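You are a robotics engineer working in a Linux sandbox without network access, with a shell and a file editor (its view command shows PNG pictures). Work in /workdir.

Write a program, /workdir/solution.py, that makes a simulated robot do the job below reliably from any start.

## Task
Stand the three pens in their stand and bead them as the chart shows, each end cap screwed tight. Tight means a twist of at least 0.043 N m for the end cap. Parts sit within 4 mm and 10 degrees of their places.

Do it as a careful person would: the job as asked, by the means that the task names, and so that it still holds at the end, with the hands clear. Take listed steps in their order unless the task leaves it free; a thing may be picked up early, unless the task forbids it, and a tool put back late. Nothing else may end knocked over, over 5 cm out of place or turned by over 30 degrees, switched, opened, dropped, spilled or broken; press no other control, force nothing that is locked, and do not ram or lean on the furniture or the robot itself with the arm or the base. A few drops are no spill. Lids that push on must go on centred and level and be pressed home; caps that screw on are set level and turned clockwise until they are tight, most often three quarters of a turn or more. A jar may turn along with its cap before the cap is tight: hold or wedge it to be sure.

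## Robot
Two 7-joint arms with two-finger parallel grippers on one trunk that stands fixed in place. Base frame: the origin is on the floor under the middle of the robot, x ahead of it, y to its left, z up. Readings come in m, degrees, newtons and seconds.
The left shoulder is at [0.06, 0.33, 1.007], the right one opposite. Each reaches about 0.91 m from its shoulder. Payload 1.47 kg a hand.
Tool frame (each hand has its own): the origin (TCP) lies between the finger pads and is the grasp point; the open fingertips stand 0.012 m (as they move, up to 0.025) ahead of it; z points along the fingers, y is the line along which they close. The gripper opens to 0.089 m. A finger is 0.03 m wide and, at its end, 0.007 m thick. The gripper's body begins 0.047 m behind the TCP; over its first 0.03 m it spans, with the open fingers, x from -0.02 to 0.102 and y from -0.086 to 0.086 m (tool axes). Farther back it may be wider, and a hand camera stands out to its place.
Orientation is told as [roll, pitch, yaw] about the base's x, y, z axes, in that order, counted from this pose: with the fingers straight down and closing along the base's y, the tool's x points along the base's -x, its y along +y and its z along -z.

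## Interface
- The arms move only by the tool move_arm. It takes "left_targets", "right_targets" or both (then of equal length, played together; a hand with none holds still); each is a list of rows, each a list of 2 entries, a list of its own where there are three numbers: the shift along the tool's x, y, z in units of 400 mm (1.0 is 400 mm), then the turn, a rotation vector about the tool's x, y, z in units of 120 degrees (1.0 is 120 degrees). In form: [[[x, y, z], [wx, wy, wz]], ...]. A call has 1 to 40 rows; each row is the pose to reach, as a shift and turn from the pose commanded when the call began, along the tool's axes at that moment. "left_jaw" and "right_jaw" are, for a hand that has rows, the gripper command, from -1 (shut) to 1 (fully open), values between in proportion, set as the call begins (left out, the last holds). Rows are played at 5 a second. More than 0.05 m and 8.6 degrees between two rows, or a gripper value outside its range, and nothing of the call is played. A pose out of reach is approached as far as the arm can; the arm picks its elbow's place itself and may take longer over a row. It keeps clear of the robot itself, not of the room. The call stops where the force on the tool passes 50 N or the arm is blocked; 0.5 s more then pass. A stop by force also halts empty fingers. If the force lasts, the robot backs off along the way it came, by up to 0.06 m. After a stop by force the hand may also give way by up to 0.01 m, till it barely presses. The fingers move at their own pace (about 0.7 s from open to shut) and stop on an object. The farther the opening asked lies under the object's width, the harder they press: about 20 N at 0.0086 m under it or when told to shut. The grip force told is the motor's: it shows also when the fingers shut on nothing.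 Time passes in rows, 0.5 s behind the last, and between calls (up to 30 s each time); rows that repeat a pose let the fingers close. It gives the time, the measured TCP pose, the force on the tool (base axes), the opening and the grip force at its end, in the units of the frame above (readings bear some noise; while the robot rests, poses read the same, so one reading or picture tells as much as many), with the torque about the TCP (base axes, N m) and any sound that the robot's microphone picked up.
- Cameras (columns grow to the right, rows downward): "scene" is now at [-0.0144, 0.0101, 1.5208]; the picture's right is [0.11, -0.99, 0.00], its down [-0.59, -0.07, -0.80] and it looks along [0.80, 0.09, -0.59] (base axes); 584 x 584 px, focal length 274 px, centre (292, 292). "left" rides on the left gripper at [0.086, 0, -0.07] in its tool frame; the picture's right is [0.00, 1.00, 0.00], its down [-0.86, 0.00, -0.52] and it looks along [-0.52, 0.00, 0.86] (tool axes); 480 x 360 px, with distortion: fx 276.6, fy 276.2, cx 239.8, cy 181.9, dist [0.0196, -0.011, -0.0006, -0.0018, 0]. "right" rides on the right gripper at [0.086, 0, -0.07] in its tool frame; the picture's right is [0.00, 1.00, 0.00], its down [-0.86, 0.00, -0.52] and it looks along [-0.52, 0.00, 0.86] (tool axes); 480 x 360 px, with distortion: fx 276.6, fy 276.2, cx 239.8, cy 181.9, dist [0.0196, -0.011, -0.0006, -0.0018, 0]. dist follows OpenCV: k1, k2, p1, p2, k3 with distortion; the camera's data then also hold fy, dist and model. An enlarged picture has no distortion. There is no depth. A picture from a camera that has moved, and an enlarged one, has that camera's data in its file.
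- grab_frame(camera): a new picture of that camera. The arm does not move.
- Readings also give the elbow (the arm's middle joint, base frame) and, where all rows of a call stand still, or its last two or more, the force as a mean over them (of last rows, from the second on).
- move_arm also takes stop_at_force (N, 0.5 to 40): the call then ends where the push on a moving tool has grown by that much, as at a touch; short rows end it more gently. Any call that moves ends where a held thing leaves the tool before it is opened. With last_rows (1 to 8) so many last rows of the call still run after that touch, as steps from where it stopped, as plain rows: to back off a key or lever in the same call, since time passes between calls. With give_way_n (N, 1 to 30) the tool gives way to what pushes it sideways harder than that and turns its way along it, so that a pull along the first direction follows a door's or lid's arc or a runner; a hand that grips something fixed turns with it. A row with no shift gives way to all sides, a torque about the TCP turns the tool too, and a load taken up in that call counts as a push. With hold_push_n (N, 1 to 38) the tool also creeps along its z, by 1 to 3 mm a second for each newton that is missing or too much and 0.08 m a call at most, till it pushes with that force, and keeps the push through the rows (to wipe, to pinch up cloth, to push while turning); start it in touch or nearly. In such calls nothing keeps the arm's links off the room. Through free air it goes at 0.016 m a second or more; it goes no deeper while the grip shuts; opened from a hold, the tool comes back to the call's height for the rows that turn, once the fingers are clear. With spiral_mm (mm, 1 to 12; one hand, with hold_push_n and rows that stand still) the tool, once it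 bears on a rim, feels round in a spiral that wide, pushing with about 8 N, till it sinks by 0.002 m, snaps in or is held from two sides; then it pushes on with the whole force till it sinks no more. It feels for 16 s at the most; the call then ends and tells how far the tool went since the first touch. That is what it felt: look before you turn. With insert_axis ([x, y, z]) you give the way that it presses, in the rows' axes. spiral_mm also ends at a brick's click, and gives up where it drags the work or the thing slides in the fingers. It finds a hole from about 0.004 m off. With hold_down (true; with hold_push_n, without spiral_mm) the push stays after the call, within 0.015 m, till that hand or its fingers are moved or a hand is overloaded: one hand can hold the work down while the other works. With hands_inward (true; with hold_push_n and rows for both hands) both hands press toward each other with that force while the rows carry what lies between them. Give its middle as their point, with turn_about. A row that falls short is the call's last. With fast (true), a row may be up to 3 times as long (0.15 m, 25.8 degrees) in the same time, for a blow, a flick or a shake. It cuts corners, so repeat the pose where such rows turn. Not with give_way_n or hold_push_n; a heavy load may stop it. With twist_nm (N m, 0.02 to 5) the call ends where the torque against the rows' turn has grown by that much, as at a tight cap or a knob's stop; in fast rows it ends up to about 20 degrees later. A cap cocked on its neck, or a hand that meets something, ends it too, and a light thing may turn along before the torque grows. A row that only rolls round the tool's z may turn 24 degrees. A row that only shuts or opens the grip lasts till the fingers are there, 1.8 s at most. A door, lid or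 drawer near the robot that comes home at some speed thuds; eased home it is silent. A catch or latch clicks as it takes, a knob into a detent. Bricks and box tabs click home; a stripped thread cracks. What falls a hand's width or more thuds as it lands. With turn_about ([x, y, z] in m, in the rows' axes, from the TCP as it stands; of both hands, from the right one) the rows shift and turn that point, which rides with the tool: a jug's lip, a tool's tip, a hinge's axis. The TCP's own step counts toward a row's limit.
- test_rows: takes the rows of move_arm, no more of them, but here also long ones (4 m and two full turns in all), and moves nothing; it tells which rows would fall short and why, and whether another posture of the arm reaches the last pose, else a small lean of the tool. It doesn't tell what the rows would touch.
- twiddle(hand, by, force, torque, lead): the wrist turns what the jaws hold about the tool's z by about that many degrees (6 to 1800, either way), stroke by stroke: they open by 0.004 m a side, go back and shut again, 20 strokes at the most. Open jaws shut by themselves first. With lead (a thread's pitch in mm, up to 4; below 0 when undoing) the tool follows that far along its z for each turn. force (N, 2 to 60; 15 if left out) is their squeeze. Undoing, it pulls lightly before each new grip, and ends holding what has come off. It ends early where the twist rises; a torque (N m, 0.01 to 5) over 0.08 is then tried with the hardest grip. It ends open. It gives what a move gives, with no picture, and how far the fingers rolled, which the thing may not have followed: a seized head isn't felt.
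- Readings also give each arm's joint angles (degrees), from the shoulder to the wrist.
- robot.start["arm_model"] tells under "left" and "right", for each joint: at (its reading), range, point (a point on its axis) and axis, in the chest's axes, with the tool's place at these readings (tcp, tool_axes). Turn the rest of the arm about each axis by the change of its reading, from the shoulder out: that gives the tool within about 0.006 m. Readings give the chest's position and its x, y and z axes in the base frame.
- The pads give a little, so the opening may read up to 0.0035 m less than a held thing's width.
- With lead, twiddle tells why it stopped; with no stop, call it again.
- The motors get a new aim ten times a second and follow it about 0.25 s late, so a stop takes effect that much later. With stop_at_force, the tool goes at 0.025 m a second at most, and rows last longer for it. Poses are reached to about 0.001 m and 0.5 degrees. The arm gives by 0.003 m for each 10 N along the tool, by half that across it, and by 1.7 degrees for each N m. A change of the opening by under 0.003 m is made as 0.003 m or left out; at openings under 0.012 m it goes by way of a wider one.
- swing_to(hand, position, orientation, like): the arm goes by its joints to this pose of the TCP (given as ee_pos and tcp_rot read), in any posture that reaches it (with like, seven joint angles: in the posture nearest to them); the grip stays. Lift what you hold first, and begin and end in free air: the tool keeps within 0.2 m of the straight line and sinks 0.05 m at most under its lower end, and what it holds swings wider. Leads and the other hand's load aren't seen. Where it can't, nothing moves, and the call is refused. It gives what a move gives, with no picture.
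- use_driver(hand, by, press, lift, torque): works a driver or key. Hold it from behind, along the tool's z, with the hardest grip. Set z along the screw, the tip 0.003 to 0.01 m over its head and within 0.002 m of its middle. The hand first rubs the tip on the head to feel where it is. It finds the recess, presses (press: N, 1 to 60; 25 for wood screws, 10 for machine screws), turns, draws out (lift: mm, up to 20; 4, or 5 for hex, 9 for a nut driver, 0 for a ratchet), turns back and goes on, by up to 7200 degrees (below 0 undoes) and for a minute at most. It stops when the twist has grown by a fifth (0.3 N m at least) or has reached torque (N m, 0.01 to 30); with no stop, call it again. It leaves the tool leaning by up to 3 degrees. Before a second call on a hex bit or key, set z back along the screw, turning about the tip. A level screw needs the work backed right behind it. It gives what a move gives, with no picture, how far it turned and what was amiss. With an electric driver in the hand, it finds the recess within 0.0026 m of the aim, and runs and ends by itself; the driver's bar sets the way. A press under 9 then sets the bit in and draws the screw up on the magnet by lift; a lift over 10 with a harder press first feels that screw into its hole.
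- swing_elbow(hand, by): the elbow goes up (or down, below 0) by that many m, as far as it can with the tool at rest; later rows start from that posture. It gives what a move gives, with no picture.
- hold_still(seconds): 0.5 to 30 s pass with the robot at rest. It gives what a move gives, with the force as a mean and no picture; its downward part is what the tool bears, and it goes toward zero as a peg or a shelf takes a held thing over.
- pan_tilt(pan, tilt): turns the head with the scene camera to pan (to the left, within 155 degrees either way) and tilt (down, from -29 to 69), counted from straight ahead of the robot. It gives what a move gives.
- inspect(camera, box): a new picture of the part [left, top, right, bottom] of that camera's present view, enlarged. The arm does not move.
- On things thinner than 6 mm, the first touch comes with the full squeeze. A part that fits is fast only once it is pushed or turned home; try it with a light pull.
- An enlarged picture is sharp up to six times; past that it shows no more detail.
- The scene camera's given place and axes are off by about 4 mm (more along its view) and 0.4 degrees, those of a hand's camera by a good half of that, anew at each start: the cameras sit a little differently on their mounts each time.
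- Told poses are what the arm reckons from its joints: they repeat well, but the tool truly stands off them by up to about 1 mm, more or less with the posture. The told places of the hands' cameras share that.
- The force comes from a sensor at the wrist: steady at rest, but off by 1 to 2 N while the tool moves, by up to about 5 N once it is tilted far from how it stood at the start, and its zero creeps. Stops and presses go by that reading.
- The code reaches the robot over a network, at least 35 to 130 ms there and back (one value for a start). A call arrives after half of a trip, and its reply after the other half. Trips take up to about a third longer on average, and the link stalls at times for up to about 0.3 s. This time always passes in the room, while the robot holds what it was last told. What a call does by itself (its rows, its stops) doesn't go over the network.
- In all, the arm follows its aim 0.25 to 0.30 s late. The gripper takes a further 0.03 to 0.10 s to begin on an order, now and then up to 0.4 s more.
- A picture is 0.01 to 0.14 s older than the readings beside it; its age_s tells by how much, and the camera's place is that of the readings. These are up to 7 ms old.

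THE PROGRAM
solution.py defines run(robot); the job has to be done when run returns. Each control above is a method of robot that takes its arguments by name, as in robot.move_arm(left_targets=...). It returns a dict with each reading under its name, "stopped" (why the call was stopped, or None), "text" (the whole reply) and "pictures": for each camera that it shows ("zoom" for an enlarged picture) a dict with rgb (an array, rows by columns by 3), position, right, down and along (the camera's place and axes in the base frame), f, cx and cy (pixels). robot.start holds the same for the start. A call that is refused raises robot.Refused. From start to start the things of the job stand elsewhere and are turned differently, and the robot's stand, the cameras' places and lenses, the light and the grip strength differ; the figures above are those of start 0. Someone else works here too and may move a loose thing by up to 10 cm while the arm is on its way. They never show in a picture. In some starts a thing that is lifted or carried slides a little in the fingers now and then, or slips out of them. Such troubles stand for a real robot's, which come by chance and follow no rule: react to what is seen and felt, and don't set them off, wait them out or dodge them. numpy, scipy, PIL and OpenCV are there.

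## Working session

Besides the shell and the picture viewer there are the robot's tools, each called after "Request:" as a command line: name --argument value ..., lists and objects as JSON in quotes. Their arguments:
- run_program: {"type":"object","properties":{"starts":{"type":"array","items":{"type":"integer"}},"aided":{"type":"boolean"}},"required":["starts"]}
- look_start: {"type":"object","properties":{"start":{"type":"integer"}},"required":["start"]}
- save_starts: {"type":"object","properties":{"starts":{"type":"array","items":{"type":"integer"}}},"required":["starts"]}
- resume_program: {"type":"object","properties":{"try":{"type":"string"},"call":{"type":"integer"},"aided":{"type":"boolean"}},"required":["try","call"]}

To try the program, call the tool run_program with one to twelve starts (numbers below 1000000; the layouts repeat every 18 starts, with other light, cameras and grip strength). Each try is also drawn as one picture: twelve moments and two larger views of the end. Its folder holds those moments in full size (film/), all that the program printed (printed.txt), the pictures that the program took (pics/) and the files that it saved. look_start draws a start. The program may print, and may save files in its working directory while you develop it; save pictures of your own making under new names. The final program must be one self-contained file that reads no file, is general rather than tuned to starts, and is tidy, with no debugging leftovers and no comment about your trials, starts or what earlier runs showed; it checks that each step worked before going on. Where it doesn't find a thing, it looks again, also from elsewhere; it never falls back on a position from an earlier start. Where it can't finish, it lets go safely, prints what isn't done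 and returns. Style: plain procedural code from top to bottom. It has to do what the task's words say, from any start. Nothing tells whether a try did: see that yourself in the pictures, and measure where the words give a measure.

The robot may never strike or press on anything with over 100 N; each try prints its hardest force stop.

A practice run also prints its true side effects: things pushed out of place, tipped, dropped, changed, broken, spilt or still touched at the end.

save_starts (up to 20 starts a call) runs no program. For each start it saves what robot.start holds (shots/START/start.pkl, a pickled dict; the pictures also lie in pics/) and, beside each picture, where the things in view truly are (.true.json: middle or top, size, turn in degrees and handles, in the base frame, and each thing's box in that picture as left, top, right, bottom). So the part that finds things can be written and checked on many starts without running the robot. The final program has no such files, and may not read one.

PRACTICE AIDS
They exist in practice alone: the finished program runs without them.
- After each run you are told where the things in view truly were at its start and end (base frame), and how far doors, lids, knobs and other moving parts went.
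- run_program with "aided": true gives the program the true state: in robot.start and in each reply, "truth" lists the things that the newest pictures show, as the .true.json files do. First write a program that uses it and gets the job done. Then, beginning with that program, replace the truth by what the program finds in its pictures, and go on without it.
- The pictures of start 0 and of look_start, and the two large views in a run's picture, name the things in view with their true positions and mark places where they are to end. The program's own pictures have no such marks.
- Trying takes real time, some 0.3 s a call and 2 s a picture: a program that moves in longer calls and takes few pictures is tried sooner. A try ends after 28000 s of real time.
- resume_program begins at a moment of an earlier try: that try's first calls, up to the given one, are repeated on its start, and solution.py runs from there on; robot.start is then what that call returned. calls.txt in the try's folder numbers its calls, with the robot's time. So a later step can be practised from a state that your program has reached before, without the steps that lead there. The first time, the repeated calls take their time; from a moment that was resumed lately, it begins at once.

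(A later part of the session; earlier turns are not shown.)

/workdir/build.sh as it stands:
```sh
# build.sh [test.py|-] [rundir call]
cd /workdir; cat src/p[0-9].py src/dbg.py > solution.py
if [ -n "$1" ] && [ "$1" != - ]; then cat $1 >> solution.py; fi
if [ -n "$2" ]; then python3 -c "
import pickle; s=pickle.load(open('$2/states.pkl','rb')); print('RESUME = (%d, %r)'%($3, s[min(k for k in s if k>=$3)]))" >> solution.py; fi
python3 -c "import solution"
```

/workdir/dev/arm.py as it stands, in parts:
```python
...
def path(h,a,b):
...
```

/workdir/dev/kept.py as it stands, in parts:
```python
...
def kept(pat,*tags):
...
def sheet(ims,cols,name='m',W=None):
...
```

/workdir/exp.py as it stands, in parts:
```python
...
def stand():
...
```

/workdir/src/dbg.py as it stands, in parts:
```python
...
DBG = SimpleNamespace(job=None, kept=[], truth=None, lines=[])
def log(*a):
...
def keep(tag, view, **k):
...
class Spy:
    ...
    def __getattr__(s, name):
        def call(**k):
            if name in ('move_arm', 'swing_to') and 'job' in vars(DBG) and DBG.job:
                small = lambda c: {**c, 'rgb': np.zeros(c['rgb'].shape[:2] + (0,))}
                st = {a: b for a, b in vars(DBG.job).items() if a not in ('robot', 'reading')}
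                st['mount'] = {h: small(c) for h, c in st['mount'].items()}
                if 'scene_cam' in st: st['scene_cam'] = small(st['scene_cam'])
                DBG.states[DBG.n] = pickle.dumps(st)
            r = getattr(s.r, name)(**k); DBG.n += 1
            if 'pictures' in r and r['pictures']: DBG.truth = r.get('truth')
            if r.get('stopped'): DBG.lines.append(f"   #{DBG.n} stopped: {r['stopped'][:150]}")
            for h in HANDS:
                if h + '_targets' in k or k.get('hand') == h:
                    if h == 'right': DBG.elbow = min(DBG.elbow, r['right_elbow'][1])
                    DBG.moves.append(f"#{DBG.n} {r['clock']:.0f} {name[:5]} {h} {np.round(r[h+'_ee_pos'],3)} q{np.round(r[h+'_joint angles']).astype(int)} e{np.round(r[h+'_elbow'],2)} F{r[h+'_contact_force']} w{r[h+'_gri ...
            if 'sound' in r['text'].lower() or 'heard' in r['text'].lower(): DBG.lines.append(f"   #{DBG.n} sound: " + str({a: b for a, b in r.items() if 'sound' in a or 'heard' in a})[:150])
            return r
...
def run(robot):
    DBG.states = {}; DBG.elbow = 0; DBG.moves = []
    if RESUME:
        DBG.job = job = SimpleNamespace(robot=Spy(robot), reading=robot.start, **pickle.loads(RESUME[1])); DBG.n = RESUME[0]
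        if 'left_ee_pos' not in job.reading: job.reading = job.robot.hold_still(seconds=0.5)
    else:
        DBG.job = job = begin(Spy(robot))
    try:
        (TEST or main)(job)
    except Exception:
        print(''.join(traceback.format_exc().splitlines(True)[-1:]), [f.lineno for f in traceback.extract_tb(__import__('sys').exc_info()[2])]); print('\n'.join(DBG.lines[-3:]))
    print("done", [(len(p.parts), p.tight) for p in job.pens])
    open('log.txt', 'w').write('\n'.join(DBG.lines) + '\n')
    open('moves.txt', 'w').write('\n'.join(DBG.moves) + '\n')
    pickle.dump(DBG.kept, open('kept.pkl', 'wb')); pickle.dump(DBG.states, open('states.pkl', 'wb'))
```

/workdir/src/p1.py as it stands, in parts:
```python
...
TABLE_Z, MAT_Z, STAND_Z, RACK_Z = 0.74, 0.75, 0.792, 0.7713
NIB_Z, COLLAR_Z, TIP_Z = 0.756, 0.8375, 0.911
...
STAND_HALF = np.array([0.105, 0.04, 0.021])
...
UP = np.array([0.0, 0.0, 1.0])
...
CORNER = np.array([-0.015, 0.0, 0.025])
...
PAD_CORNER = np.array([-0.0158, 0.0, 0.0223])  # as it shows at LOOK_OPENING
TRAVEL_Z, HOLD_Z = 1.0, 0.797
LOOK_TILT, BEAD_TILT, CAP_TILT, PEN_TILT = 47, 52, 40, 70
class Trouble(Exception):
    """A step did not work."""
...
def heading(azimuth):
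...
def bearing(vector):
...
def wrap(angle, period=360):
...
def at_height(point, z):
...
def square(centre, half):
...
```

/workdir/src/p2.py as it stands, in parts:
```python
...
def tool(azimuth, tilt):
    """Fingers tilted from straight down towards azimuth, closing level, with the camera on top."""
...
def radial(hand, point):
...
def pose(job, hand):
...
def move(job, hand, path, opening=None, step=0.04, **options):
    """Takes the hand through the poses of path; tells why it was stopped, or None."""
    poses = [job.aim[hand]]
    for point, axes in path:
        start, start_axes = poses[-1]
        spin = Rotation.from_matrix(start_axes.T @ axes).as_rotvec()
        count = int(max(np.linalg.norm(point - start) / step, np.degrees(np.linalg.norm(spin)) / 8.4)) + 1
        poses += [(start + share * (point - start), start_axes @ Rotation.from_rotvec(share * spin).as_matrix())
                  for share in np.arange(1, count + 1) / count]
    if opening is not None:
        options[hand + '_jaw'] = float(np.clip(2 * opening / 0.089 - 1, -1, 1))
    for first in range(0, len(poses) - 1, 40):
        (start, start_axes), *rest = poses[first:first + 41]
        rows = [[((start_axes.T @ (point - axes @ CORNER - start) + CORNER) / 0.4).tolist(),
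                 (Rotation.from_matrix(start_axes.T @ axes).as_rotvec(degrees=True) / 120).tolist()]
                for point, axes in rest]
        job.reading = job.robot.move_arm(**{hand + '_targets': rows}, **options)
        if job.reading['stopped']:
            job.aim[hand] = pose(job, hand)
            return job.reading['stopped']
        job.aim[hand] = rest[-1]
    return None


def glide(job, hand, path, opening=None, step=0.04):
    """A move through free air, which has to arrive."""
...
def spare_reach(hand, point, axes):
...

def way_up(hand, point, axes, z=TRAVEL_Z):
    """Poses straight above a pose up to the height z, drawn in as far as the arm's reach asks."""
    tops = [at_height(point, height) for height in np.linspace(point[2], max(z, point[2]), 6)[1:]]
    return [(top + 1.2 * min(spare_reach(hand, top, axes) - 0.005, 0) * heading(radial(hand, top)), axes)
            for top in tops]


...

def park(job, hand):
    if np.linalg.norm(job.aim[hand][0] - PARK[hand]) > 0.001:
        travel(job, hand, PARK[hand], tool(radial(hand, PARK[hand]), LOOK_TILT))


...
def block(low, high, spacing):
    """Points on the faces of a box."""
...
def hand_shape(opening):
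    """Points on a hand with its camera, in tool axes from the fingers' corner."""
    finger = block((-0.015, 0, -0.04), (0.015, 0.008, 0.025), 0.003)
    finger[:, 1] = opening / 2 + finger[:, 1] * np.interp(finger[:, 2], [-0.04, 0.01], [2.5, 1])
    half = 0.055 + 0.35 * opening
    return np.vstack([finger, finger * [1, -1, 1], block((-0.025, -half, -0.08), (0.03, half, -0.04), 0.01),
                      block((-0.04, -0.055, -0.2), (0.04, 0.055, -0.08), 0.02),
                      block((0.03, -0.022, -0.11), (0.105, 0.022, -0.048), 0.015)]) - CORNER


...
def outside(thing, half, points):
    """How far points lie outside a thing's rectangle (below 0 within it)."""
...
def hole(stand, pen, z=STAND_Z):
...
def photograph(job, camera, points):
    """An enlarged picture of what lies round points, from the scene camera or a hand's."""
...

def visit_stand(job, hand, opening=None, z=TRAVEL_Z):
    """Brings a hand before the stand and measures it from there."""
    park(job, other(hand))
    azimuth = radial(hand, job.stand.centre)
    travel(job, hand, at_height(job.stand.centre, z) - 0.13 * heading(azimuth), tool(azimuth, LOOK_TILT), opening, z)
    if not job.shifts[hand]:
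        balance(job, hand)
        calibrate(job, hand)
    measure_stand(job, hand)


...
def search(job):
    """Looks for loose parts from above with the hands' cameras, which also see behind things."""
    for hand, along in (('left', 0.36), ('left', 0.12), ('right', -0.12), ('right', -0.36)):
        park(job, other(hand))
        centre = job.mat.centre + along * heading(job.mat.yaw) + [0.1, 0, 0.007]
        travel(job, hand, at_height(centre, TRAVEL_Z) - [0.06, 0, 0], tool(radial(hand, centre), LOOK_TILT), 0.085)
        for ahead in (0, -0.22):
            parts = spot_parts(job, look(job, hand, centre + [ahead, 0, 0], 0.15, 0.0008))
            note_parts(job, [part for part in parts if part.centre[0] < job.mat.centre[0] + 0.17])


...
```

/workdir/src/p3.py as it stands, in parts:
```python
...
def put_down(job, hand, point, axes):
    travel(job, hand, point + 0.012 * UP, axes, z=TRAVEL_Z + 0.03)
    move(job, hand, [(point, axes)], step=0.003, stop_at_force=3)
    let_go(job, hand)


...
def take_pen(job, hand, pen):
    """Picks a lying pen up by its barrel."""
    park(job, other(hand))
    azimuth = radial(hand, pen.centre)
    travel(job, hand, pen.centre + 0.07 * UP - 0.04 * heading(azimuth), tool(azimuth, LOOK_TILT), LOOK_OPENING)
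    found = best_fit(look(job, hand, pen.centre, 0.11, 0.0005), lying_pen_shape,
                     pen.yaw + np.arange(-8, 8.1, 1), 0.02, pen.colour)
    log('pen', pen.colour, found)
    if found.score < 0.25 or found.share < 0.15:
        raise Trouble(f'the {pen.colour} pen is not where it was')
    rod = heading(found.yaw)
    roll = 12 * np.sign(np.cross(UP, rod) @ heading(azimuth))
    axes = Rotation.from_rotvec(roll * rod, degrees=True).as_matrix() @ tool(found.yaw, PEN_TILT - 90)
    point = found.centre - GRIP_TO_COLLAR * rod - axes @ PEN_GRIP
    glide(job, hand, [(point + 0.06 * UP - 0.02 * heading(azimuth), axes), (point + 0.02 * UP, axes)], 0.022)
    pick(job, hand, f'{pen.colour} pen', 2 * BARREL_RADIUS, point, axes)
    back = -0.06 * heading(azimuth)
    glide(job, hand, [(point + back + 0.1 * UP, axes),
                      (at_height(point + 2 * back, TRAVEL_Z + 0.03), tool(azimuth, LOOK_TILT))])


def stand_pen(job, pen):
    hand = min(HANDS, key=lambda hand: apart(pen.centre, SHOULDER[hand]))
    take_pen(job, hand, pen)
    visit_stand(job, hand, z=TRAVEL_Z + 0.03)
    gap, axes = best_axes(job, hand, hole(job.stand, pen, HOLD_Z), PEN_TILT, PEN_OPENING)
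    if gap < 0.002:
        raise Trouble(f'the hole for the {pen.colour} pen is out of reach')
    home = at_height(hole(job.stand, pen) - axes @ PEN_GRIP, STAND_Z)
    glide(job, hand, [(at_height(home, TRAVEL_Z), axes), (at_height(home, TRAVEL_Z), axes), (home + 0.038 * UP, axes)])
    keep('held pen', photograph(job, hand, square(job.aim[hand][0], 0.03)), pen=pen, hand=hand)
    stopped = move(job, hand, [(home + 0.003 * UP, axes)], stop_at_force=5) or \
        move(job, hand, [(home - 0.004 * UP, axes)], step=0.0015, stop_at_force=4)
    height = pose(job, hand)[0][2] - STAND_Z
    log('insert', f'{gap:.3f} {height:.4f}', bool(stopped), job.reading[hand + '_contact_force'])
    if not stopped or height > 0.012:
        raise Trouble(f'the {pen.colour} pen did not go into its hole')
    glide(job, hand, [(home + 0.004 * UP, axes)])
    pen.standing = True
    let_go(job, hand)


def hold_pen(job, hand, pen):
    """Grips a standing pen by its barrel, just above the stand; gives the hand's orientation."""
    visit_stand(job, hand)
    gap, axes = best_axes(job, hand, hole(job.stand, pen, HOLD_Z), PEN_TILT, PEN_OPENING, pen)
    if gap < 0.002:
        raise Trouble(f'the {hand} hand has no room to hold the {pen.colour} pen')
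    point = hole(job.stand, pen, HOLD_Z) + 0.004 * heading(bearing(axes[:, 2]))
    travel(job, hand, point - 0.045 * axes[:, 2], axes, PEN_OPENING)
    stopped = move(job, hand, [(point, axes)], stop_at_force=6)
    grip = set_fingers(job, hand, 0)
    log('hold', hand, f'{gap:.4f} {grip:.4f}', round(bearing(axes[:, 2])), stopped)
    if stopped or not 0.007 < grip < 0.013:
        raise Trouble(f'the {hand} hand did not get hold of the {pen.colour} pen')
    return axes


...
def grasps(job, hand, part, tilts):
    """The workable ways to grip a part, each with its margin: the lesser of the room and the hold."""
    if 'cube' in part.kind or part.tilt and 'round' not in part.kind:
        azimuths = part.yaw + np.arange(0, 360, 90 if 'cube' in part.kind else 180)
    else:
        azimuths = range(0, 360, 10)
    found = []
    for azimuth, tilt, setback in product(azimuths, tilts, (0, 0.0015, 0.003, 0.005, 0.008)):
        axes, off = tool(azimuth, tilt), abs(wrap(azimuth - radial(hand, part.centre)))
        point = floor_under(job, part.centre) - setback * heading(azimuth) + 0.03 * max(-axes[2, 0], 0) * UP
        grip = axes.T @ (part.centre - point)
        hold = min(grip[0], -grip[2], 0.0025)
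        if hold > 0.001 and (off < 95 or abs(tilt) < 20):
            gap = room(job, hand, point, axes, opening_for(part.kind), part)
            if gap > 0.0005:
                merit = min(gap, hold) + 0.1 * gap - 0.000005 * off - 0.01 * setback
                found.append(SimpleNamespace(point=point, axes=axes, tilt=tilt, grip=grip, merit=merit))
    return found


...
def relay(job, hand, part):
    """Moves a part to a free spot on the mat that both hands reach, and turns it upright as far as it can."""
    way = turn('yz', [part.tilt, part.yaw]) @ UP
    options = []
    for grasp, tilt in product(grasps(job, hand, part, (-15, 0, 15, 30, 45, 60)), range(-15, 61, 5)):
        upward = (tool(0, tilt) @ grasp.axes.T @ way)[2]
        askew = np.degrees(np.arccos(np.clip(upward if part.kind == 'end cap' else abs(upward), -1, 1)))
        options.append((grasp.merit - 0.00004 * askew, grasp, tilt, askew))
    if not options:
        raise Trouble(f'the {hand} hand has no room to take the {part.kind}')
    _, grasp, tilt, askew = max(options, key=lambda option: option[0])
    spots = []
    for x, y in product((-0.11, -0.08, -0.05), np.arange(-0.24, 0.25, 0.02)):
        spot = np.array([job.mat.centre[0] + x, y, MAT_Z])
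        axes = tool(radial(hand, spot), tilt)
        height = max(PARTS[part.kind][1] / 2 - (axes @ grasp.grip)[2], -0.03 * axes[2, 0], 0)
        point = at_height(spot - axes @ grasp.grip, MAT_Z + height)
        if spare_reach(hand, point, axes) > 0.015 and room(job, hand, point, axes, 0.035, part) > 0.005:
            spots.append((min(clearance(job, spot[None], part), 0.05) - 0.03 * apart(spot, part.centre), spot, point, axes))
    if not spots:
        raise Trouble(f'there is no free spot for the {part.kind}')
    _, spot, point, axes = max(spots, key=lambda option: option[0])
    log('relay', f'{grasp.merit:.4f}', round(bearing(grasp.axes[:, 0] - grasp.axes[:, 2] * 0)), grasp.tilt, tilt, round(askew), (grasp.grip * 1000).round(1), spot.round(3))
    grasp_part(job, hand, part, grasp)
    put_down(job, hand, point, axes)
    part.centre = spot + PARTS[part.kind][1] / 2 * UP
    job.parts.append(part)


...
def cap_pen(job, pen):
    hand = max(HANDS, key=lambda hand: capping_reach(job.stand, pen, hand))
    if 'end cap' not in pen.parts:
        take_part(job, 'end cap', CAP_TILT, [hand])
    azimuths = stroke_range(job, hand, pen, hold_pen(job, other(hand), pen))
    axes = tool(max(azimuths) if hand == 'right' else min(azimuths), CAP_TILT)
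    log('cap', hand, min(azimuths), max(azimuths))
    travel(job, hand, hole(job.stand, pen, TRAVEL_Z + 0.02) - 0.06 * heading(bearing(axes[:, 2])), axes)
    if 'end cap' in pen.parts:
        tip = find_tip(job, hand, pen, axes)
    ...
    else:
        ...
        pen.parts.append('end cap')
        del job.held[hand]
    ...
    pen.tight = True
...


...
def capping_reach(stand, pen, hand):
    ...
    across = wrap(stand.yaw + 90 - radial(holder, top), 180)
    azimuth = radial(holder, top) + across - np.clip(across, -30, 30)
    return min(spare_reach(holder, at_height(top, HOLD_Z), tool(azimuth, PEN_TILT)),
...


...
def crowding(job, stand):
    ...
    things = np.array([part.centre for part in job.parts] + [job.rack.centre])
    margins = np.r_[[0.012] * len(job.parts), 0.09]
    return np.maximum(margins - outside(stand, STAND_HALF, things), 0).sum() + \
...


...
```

```bash
cd /workdir; python3 - <<'E'
q=open('src/p2.py').read()
a=q.index("def way_up("); b=q.index("def park(")
q=q[:a]+'''def way_out(hand, point, axes, z):
    """Poses from a pose up to the height z, where the hand comes to face straight out from the shoulder.

    The wrist is kept bent while the hand turns about the upright, or else it would wind up.
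    """
    azimuth, tilt = bearing(axes[:, 1]) + 90, np.degrees(np.arctan2(axes[2, 0], -axes[2, 2]))
    ahead, top = radial(hand, point), at_height(point, max(z, point[2]))
    if tilt > 30 and point[2] < 0.87 and abs(wrap(azimuth - ahead)) > 10:
        tilt = PEN_TILT
    poses = [(point + 0.3 * (top - point), axes), (top, tool(azimuth, tilt)), (top, tool(ahead, tilt)),
             (top, tool(ahead, LOOK_TILT))]
    return [(place + 1.2 * min(spare_reach(hand, place, turned) - 0.005, 0) * heading(ahead), turned)
            for place, turned in poses]


def swing(job, hand, point, axes):
    """Goes by the joints into the posture with the elbow up, or else by rows."""
    like = [radial(hand, point) * (-1 if hand == 'left' else 1), 30, 0, 100, 0, 10, 0]
    angles = Rotation.from_matrix(axes @ np.diag([-1, 1, -1])).as_euler('xyz', degrees=True)
    try:
        job.reading = job.robot.swing_to(hand=hand, position=(point - axes @ CORNER).tolist(),
                                         orientation=angles.tolist(), like=like)
    except job.robot.Refused:
        log('swing refused')
        glide(job, hand, [(point, axes)])
    job.aim[hand] = pose(job, hand) if job.reading['stopped'] else (point, axes)
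    if job.reading['stopped']:
        raise Trouble(f'the {hand} arm was stopped in a swing')


def travel(job, hand, point, axes, opening=None):
    """Goes up, across and down to a pose; near the stand, above the pens."""
    for z in (LOW_Z, HIGH_Z):
        out, back = way_out(hand, *job.aim[hand], z), way_out(hand, point, axes, z)
        line = np.linspace(out[-1][0], back[-1][0], 12)
        if job.stand and np.all((outside(job.stand, STAND_HALF, line) > 0.11) | (line[:, 2] > TIP_Z + 0.04)):
            break
    if hand in job.held or job.aim[hand][0][2] < z - 0.01:
        if move(job, hand, out if hand in job.held else out[:2]):
            raise Trouble(f'the {hand} hand was stopped on its way up')
    swing(job, hand, *back[-1])
    glide(job, hand, back[-2::-1] + [(point, axes)], opening)


'''+q[b:]
q=q.replace('''        count = int(max(''','''        count = int(max(''')
q=q.replace("def visit_stand(job, hand, opening=None, z=TRAVEL_Z):","def visit_stand(job, hand, opening=None):")
q=q.replace("at_height(job.stand.centre, z) - 0.13 * heading(azimuth), tool(azimuth, LOOK_TILT), opening, z)","at_height(job.stand.centre, HIGH_Z) - 0.13 * heading(azimuth), tool(azimuth, LOOK_TILT), opening)")
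q=q.replace("at_height(centre, TRAVEL_Z)","at_height(centre, HIGH_Z)")
q=q.replace("block((-0.025, -half, -0.08), (0.03, half, -0.04), 0.01)","block((-0.022, -half, -0.08), (0.022, half, -0.044), 0.01)")
q=q.replace("finger = block((-0.015, 0, -0.04),","finger = block((-0.015, 0, -0.044),")
open('src/p2.py','w').write(q)
p=open('src/p1.py').read().replace("TRAVEL_Z, HOLD_Z = 1.0, 0.797","HOLD_Z, LOW_Z, HIGH_Z = 0.797, 0.86, 0.98")
open('src/p1.py','w').write(p)
r=open('src/p3.py').read()
r=r.replace("    travel(job, hand, point + 0.012 * UP, axes, z=TRAVEL_Z + 0.03)","    travel(job, hand, point + 0.012 * UP, axes)")
r=r.replace("at_height(point + 2 * back, TRAVEL_Z + 0.03)","at_height(point + back, HIGH_Z)")
r=r.replace("visit_stand(job, hand, z=TRAVEL_Z + 0.03)","visit_stand(job, hand)")
a=r.index("    glide(job, hand, [(at_height(home, TRAVEL_Z)"); b=r.index("    pen.standing = True")
r=r[:a]+'''    above = (home + 0.038 * UP, axes)
    glide(job, hand, way_out(hand, *above, HIGH_Z)[::-1] + [above])
    keep('held pen', photograph(job, hand, square(job.aim[hand][0], 0.03)), pen=pen, hand=hand)
    if not move(job, hand, [(home + 0.003 * UP, axes)], stop_at_force=6):
        move(job, hand, [(home - 0.006 * UP, axes)], step=0.0015, stop_at_force=4)
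    point = pose(job, hand)[0]
    log('insert', f'{gap:.3f} {point[2] - STAND_Z:.4f}', job.reading[hand + '_contact_force'])
    if not -0.004 < point[2] - STAND_Z < 0.016:
        raise Trouble(f'the {pen.colour} pen did not go into its hole')
    glide(job, hand, [(point + 0.002 * UP, axes)])
'''+r[b:]
r=r.replace("hole(job.stand, pen, TRAVEL_Z + 0.02)","hole(job.stand, pen, HIGH_Z + 0.02)")
r=r.replace("(-15, 0, 15, 30, 45, 60)","(-15, 0, 10, 45, 60)").replace("(off < 95 or abs(tilt) < 20)","off < (165 if tilt < 30 else 95)")
r=r.replace("np.clip(across, -30, 30)","np.clip(across, -33, 33)")
r=r.replace("np.r_[[0.012] * len(job.parts), 0.09]","np.r_[[0.02] * len(job.parts), 0.09]")
open('src/p3.py','w').write(r)
d=open('src/dbg.py').read()
d=d.replace("if h == 'right': DBG.elbow","if h == 'right' and DBG.n > 6: DBG.elbow").replace('print("done", ','print("done", DBG.elbow, ')
open('src/dbg.py','w').write(d)
E
grep -n "TRAVEL_Z\|rise(" src/*.py; sh build.sh; python3 - <<'E'
import sys; sys.path.insert(0,'/workdir/dev')
from kept import *
sheet([e['cam']['rgb'] for e in kept('023_start4*','held pen')],4,W=320)
E
```

```text
(no output)
```

View /workdir/pics/m.png

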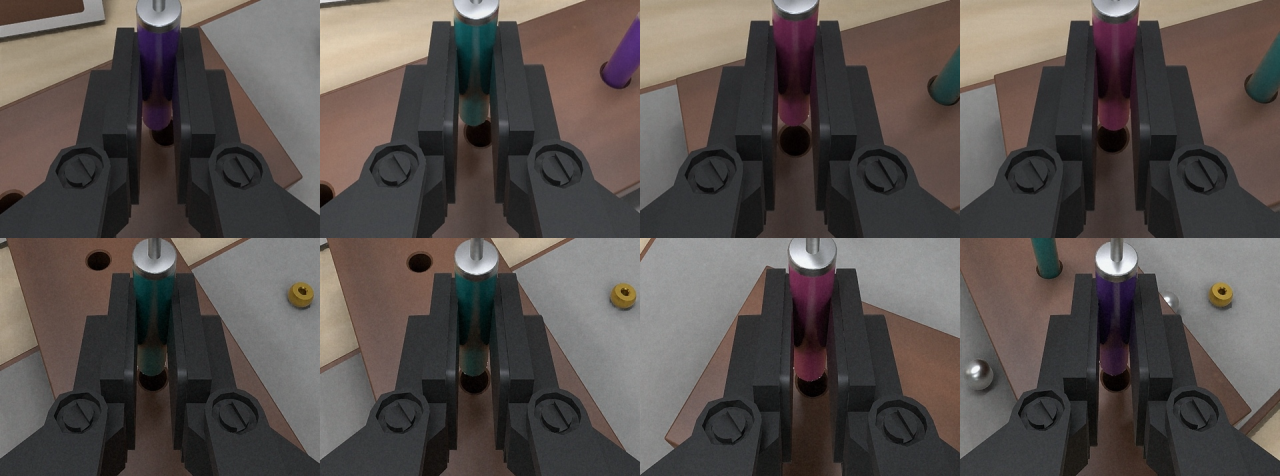

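```bash
cd /workdir && ls && cat build.sh && wc -l src/*.py && cat src/p1.py
```

```text
build.sh
collect1.py
dev
exp.py
kin.py
lib0.py
lib1.py
mont.py
ortho.py
pics
runs
shots
solution.py
src
src_old
start0
tab.py
# build.sh [test.py|-] [rundir call]
cd /workdir; cat src/p[0-9].py src/dbg.py > solution.py
if [ -n "$1" ] && [ "$1" != - ]; then cat $1 >> solution.py; fi
if [ -n "$2" ]; then python3 -c "
import pickle; s=pickle.load(open('$2/states.pkl','rb')); print('RESUME = (%d, %r)'%($3, s[min(k for k in s if k>=$3)]))" >> solution.py; fi
python3 -c "import solution"
   50 src/dbg.py
  218 src/p1.py
  433 src/p2.py
  520 src/p3.py
 1221 total
"""Stands three pens in their stand, beads them as the chart shows and screws the end caps tight."""
from functools import lru_cache
from itertools import product
from types import SimpleNamespace

import cv2
import numpy as np
from scipy.optimize import least_squares
from scipy.spatial.transform import Rotation

# The chart: pens from left to right, each with its beads in threading order.
CHART = {
    'pink': ['pink round', 'gold spacer', 'white cube', 'gold spacer', 'pink round'],
    'teal': ['gold spacer', 'teal round', 'yellow cube', 'white round', 'gold spacer'],
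    'purple': ['purple round', 'blue barrel', 'white round', 'gold spacer'],
}
HUES = {'pink': 326, 'teal': 184, 'purple': 263, 'blue': 223, 'gold': 48, 'yellow': 48, 'brown': 19}

# Lengths are in m, angles in degrees. Parts: radius, height, radius of the foot and of the top.
PARTS = {
    'pink round': (0.0087, 0.0164, 0.003, 0.003),
    'teal round': (0.0087, 0.0164, 0.003, 0.003),
    'purple round': (0.0087, 0.0164, 0.003, 0.003),
    'white round': (0.0087, 0.0164, 0.003, 0.003),
    'blue barrel': (0.0102, 0.024, 0.004, 0.004),
    'gold spacer': (0.0066, 0.009, 0.0056, 0.0056),
    'yellow cube': (0.0075, 0.015, 0.0075, 0.0075),
    'white cube': (0.0075, 0.015, 0.0075, 0.0075),
    'end cap': (0.0064, 0.014, 0.0064, 0.0),
}
TABLE_Z, MAT_Z, STAND_Z, RACK_Z = 0.74, 0.75, 0.792, 0.7713
NIB_Z, COLLAR_Z, TIP_Z = 0.756, 0.8375, 0.911
MAT_HALF = np.array([0.385, 0.15, 0.005])
STAND_HALF = np.array([0.105, 0.04, 0.021])
HOLE_PITCH = 0.065
BARREL_RADIUS, ROD_RADIUS = 0.0055, 0.0014
RACK_HALF = np.array([0.04, 0.072])
PIVOT_Z = 0.779  # a standing pen leans about this height
CAP_SINK = 0.0034  # how far a loose cap slips over the rod
TIGHT = 0.043  # N m

UP = np.array([0.0, 0.0, 1.0])
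HANDS = ('left', 'right')
SHOULDER = {'left': np.array([0.06, 0.33, 1.007]), 'right': np.array([0.06, -0.33, 1.007])}
PARK = {'left': np.array([0.545, 0.53, 1.0]), 'right': np.array([0.575, -0.37, 1.0])}
ARM_SPAN = 0.645  # shoulder to wrist
# A hand's pose is its orientation and the place of the fingers' lower corner, given here in the tool frame.
CORNER = np.array([-0.015, 0.0, 0.025])
LOOK_OPENING, PEN_OPENING = 0.05, 0.025
PAD_CORNER = np.array([-0.0158, 0.0, 0.0223])  # as it shows at LOOK_OPENING
HOLD_Z, LOW_Z, HIGH_Z = 0.797, 0.86, 0.98
LOOK_TILT, BEAD_TILT, CAP_TILT, PEN_TILT = 47, 52, 40, 70


class Trouble(Exception):
    """A step did not work."""


# ---------------------------------------------------------------- geometry

def heading(azimuth):
    return np.array([np.cos(np.radians(azimuth)), np.sin(np.radians(azimuth)), 0.0])


def bearing(vector):
    return np.degrees(np.arctan2(vector[1], vector[0]))


def turn(axes, angles):
    return Rotation.from_euler(axes, angles, degrees=True).as_matrix()


def wrap(angle, period=360):
    return (angle + period / 2) % period - period / 2


def at_height(point, z):
    return np.array([point[0], point[1], z])


def apart(a, b):
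    """Level distance between two points."""
    return np.linalg.norm((np.asarray(a) - b)[..., :2], axis=-1)


def square(centre, half):
    return centre + np.resize(half, 3) * np.array([[1, 1, 0], [1, -1, 0], [-1, -1, 0], [-1, 1, 0]])


def ring(radius, z):
    a = np.radians(np.arange(0, 360, 6))
    return np.column_stack([radius * np.cos(a), radius * np.sin(a), np.full(len(a), z)])


def part_surface(kind):
    """Points on an upright part, from its middle."""
    radius, height, foot, top = PARTS[kind]
    h, a = np.meshgrid(np.sin(np.linspace(-np.pi / 2, np.pi / 2, 21)), np.radians(np.arange(0, 360, 5)))
    if 'cube' in kind:
        r = radius * (1 - 0.12 * h ** 24) / (np.cos(a) ** 12 + np.sin(a) ** 12) ** (1 / 12)
    else:
        r = np.sqrt(np.abs(radius ** 2 - (radius ** 2 - np.where(h < 0, foot, top) ** 2) * h * h))
    return np.column_stack([(r * np.cos(a)).ravel(), (r * np.sin(a)).ravel(), h.ravel() * height / 2])


def slab_shape(half, yaw):
    """A slab and its top face, from the middle of that face."""
    top = square(0, half) @ turn('z', yaw).T
    return [top, np.vstack([top, top - 2 * half[2] * UP])]


def stand_shape(yaw):
    return slab_shape(STAND_HALF, yaw) + [ring(0.0068, 0) + k * HOLE_PITCH * heading(yaw) for k in (-1, 0, 1)]


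def pen_shape(axes):
    """Barrel and rod of a pen, from the top of its collar; the rod runs along the z of axes."""
    barrel = np.vstack([ring(BARREL_RADIUS, 0), ring(BARREL_RADIUS, -0.071), [[0, 0, NIB_Z - COLLAR_Z]]])
    rod = np.vstack([ring(ROD_RADIUS, 0), ring(ROD_RADIUS, TIP_Z - COLLAR_Z)])
    return [barrel @ axes.T, rod @ axes.T]


# ---------------------------------------------------------------- reading pictures

def project(cam, points):
    d = np.asarray(points) - cam['position']
    depth = d @ cam['along']
    return np.stack([cam['cx'] + cam['f'] * (d @ cam['right']) / depth,
                     cam['cy'] + cam['f'] * (d @ cam['down']) / depth], -1)


def onto_level(cam, points, z):
    """Where the camera's rays through points meet the height z."""
    d = points - cam['position']
    return cam['position'] + d * (z - cam['position'][2]) / d[..., 2:]


def sample(image, pixels):
    return cv2.remap(np.float32(image), np.float32(pixels), None, cv2.INTER_LINEAR, borderMode=cv2.BORDER_REPLICATE)


def top_view(cam, centre, half, step):
    """The picture redrawn on a level rectangle; edges holds a tensor in which clear edges count alike."""
    x, y = (np.arange(-cells, cells + 1) * step for cells in np.round(np.resize(half, 2) / step))
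    points = centre + np.stack(np.broadcast_arrays(x[:, None], y, 0.0), -1)
    pixels = project(cam, points)
    seen = np.abs(2 * pixels / cam['rgb'].shape[1::-1] - 1).max(2) < 0.99
    rgb = sample(cam['rgb'], pixels)
    dx, dy = np.gradient(cv2.GaussianBlur(np.log(rgb + 15), (0, 0), 1.2), axis=(0, 1))
    tensor = np.stack([(dx * dx).sum(2), (dx * dy).sum(2), (dy * dy).sum(2)])
    strength = np.sqrt(tensor[0] + tensor[2])
    edges = tensor * seen / (strength * (strength + 0.05) + 1e-9)
    return SimpleNamespace(cam=cam, centre=centre, step=step, points=points, rgb=rgb, seen=seen, edges=edges)


def tint(rgb, name):
    """How strongly colours show the colour that name begins with, from 0 to 1."""
    hsv = cv2.cvtColor(np.float32(rgb).reshape(-1, 1, 3), cv2.COLOR_RGB2HSV).reshape(np.shape(rgb))
    hue = HUES.get(name.split()[0])
    if hue is None:
        return np.clip((0.3 - hsv[..., 1]) / 0.15, 0, 1)
    off = np.abs(wrap(hsv[..., 0] - hue))
    return np.clip((23 - off) / 10, 0, 1) * np.clip((hsv[..., 1] - 0.18) / 0.15, 0, 1)


def hull(view, body):
    """Outline in the view's cells of a convex body, given as points from the view's centre."""
    flat = onto_level(view.cam, view.centre + body, view.centre[2]) - view.centre
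    return cv2.convexHull(np.float32(flat[:, :2] / view.step))[:, 0]


def edge_match(view, shape):
    """For each place in the view, how well edges follow the outlines of the shape's bodies."""
    spots, normals = [], []
    for body in shape:
        line = hull(view, body)
        line = np.vstack([line, line[:1]])
        way = np.r_[0, np.cumsum(np.linalg.norm(np.diff(line, axis=0), axis=1))]
        even = np.column_stack([np.interp(np.arange(0, way[-1], 0.5), way, line[:, k]) for k in (0, 1)])
        along = np.roll(even, -2, 0) - np.roll(even, 2, 0)
        spots.append(even)
        normals.append(along[:, ::-1] * [1, -1] / np.linalg.norm(along, axis=1)[:, None])
    spots, (nx, ny) = np.round(np.vstack(spots)).astype(int), np.vstack(normals).T
    low, high = np.minimum(spots.min(0), 0), np.maximum(spots.max(0), 0)
    score = 0
    for edges, weight in zip(view.edges, (1.5 * nx * nx - 0.5, 3 * nx * ny, 1.5 * ny * ny - 0.5)):
        kernel = np.zeros(high - low + 1, np.float32)
        np.add.at(kernel, tuple((spots - low).T), weight / len(spots))
        score = score + cv2.filter2D(edges, -1, kernel, anchor=(-low[1], -low[0]), borderType=cv2.BORDER_CONSTANT)
    return score


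def area_mean(view, image, body):
    """For each place in the view, the mean of image over what the body would cover."""
    line = np.round(hull(view, body)).astype(np.int32)
    low, high = np.minimum(line.min(0), 0), np.maximum(line.max(0), 0)
    kernel = cv2.fillConvexPoly(np.zeros(high - low + 1, np.float32), (line - low)[:, ::-1].copy(), 1)
    return cv2.filter2D(np.float32(image), -1, kernel / kernel.sum(), anchor=(-low[1], -low[0]))


def best_fit(view, shape_of, choices, reach, colour=None, also=()):
    """The place within reach of the view's centre, and the choice, for which a shape fits best.

    Views in also show the same square from elsewhere and count as well.
    """
    off = apart(view.points, view.centre) / reach
    weight = (off < 1) * (1 - 0.03 * off)
    tinted = tint(view.rgb, colour) if colour else None
    best = SimpleNamespace(score=-1)
    for choice in choices:
        shape = shape_of(choice)
        share = area_mean(view, tinted, shape[0]) if colour else np.ones(off.shape)
        score = np.mean([edge_match(each, shape) for each in (view, *also)], 0)
        score *= np.minimum(2 * share + 0.3, 1) * weight
        cell = np.unravel_index(score.argmax(), score.shape)
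        if score[cell] > best.score:
            best = SimpleNamespace(score=score[cell], centre=view.points[cell], yaw=choice, share=share[cell])
    return best
```

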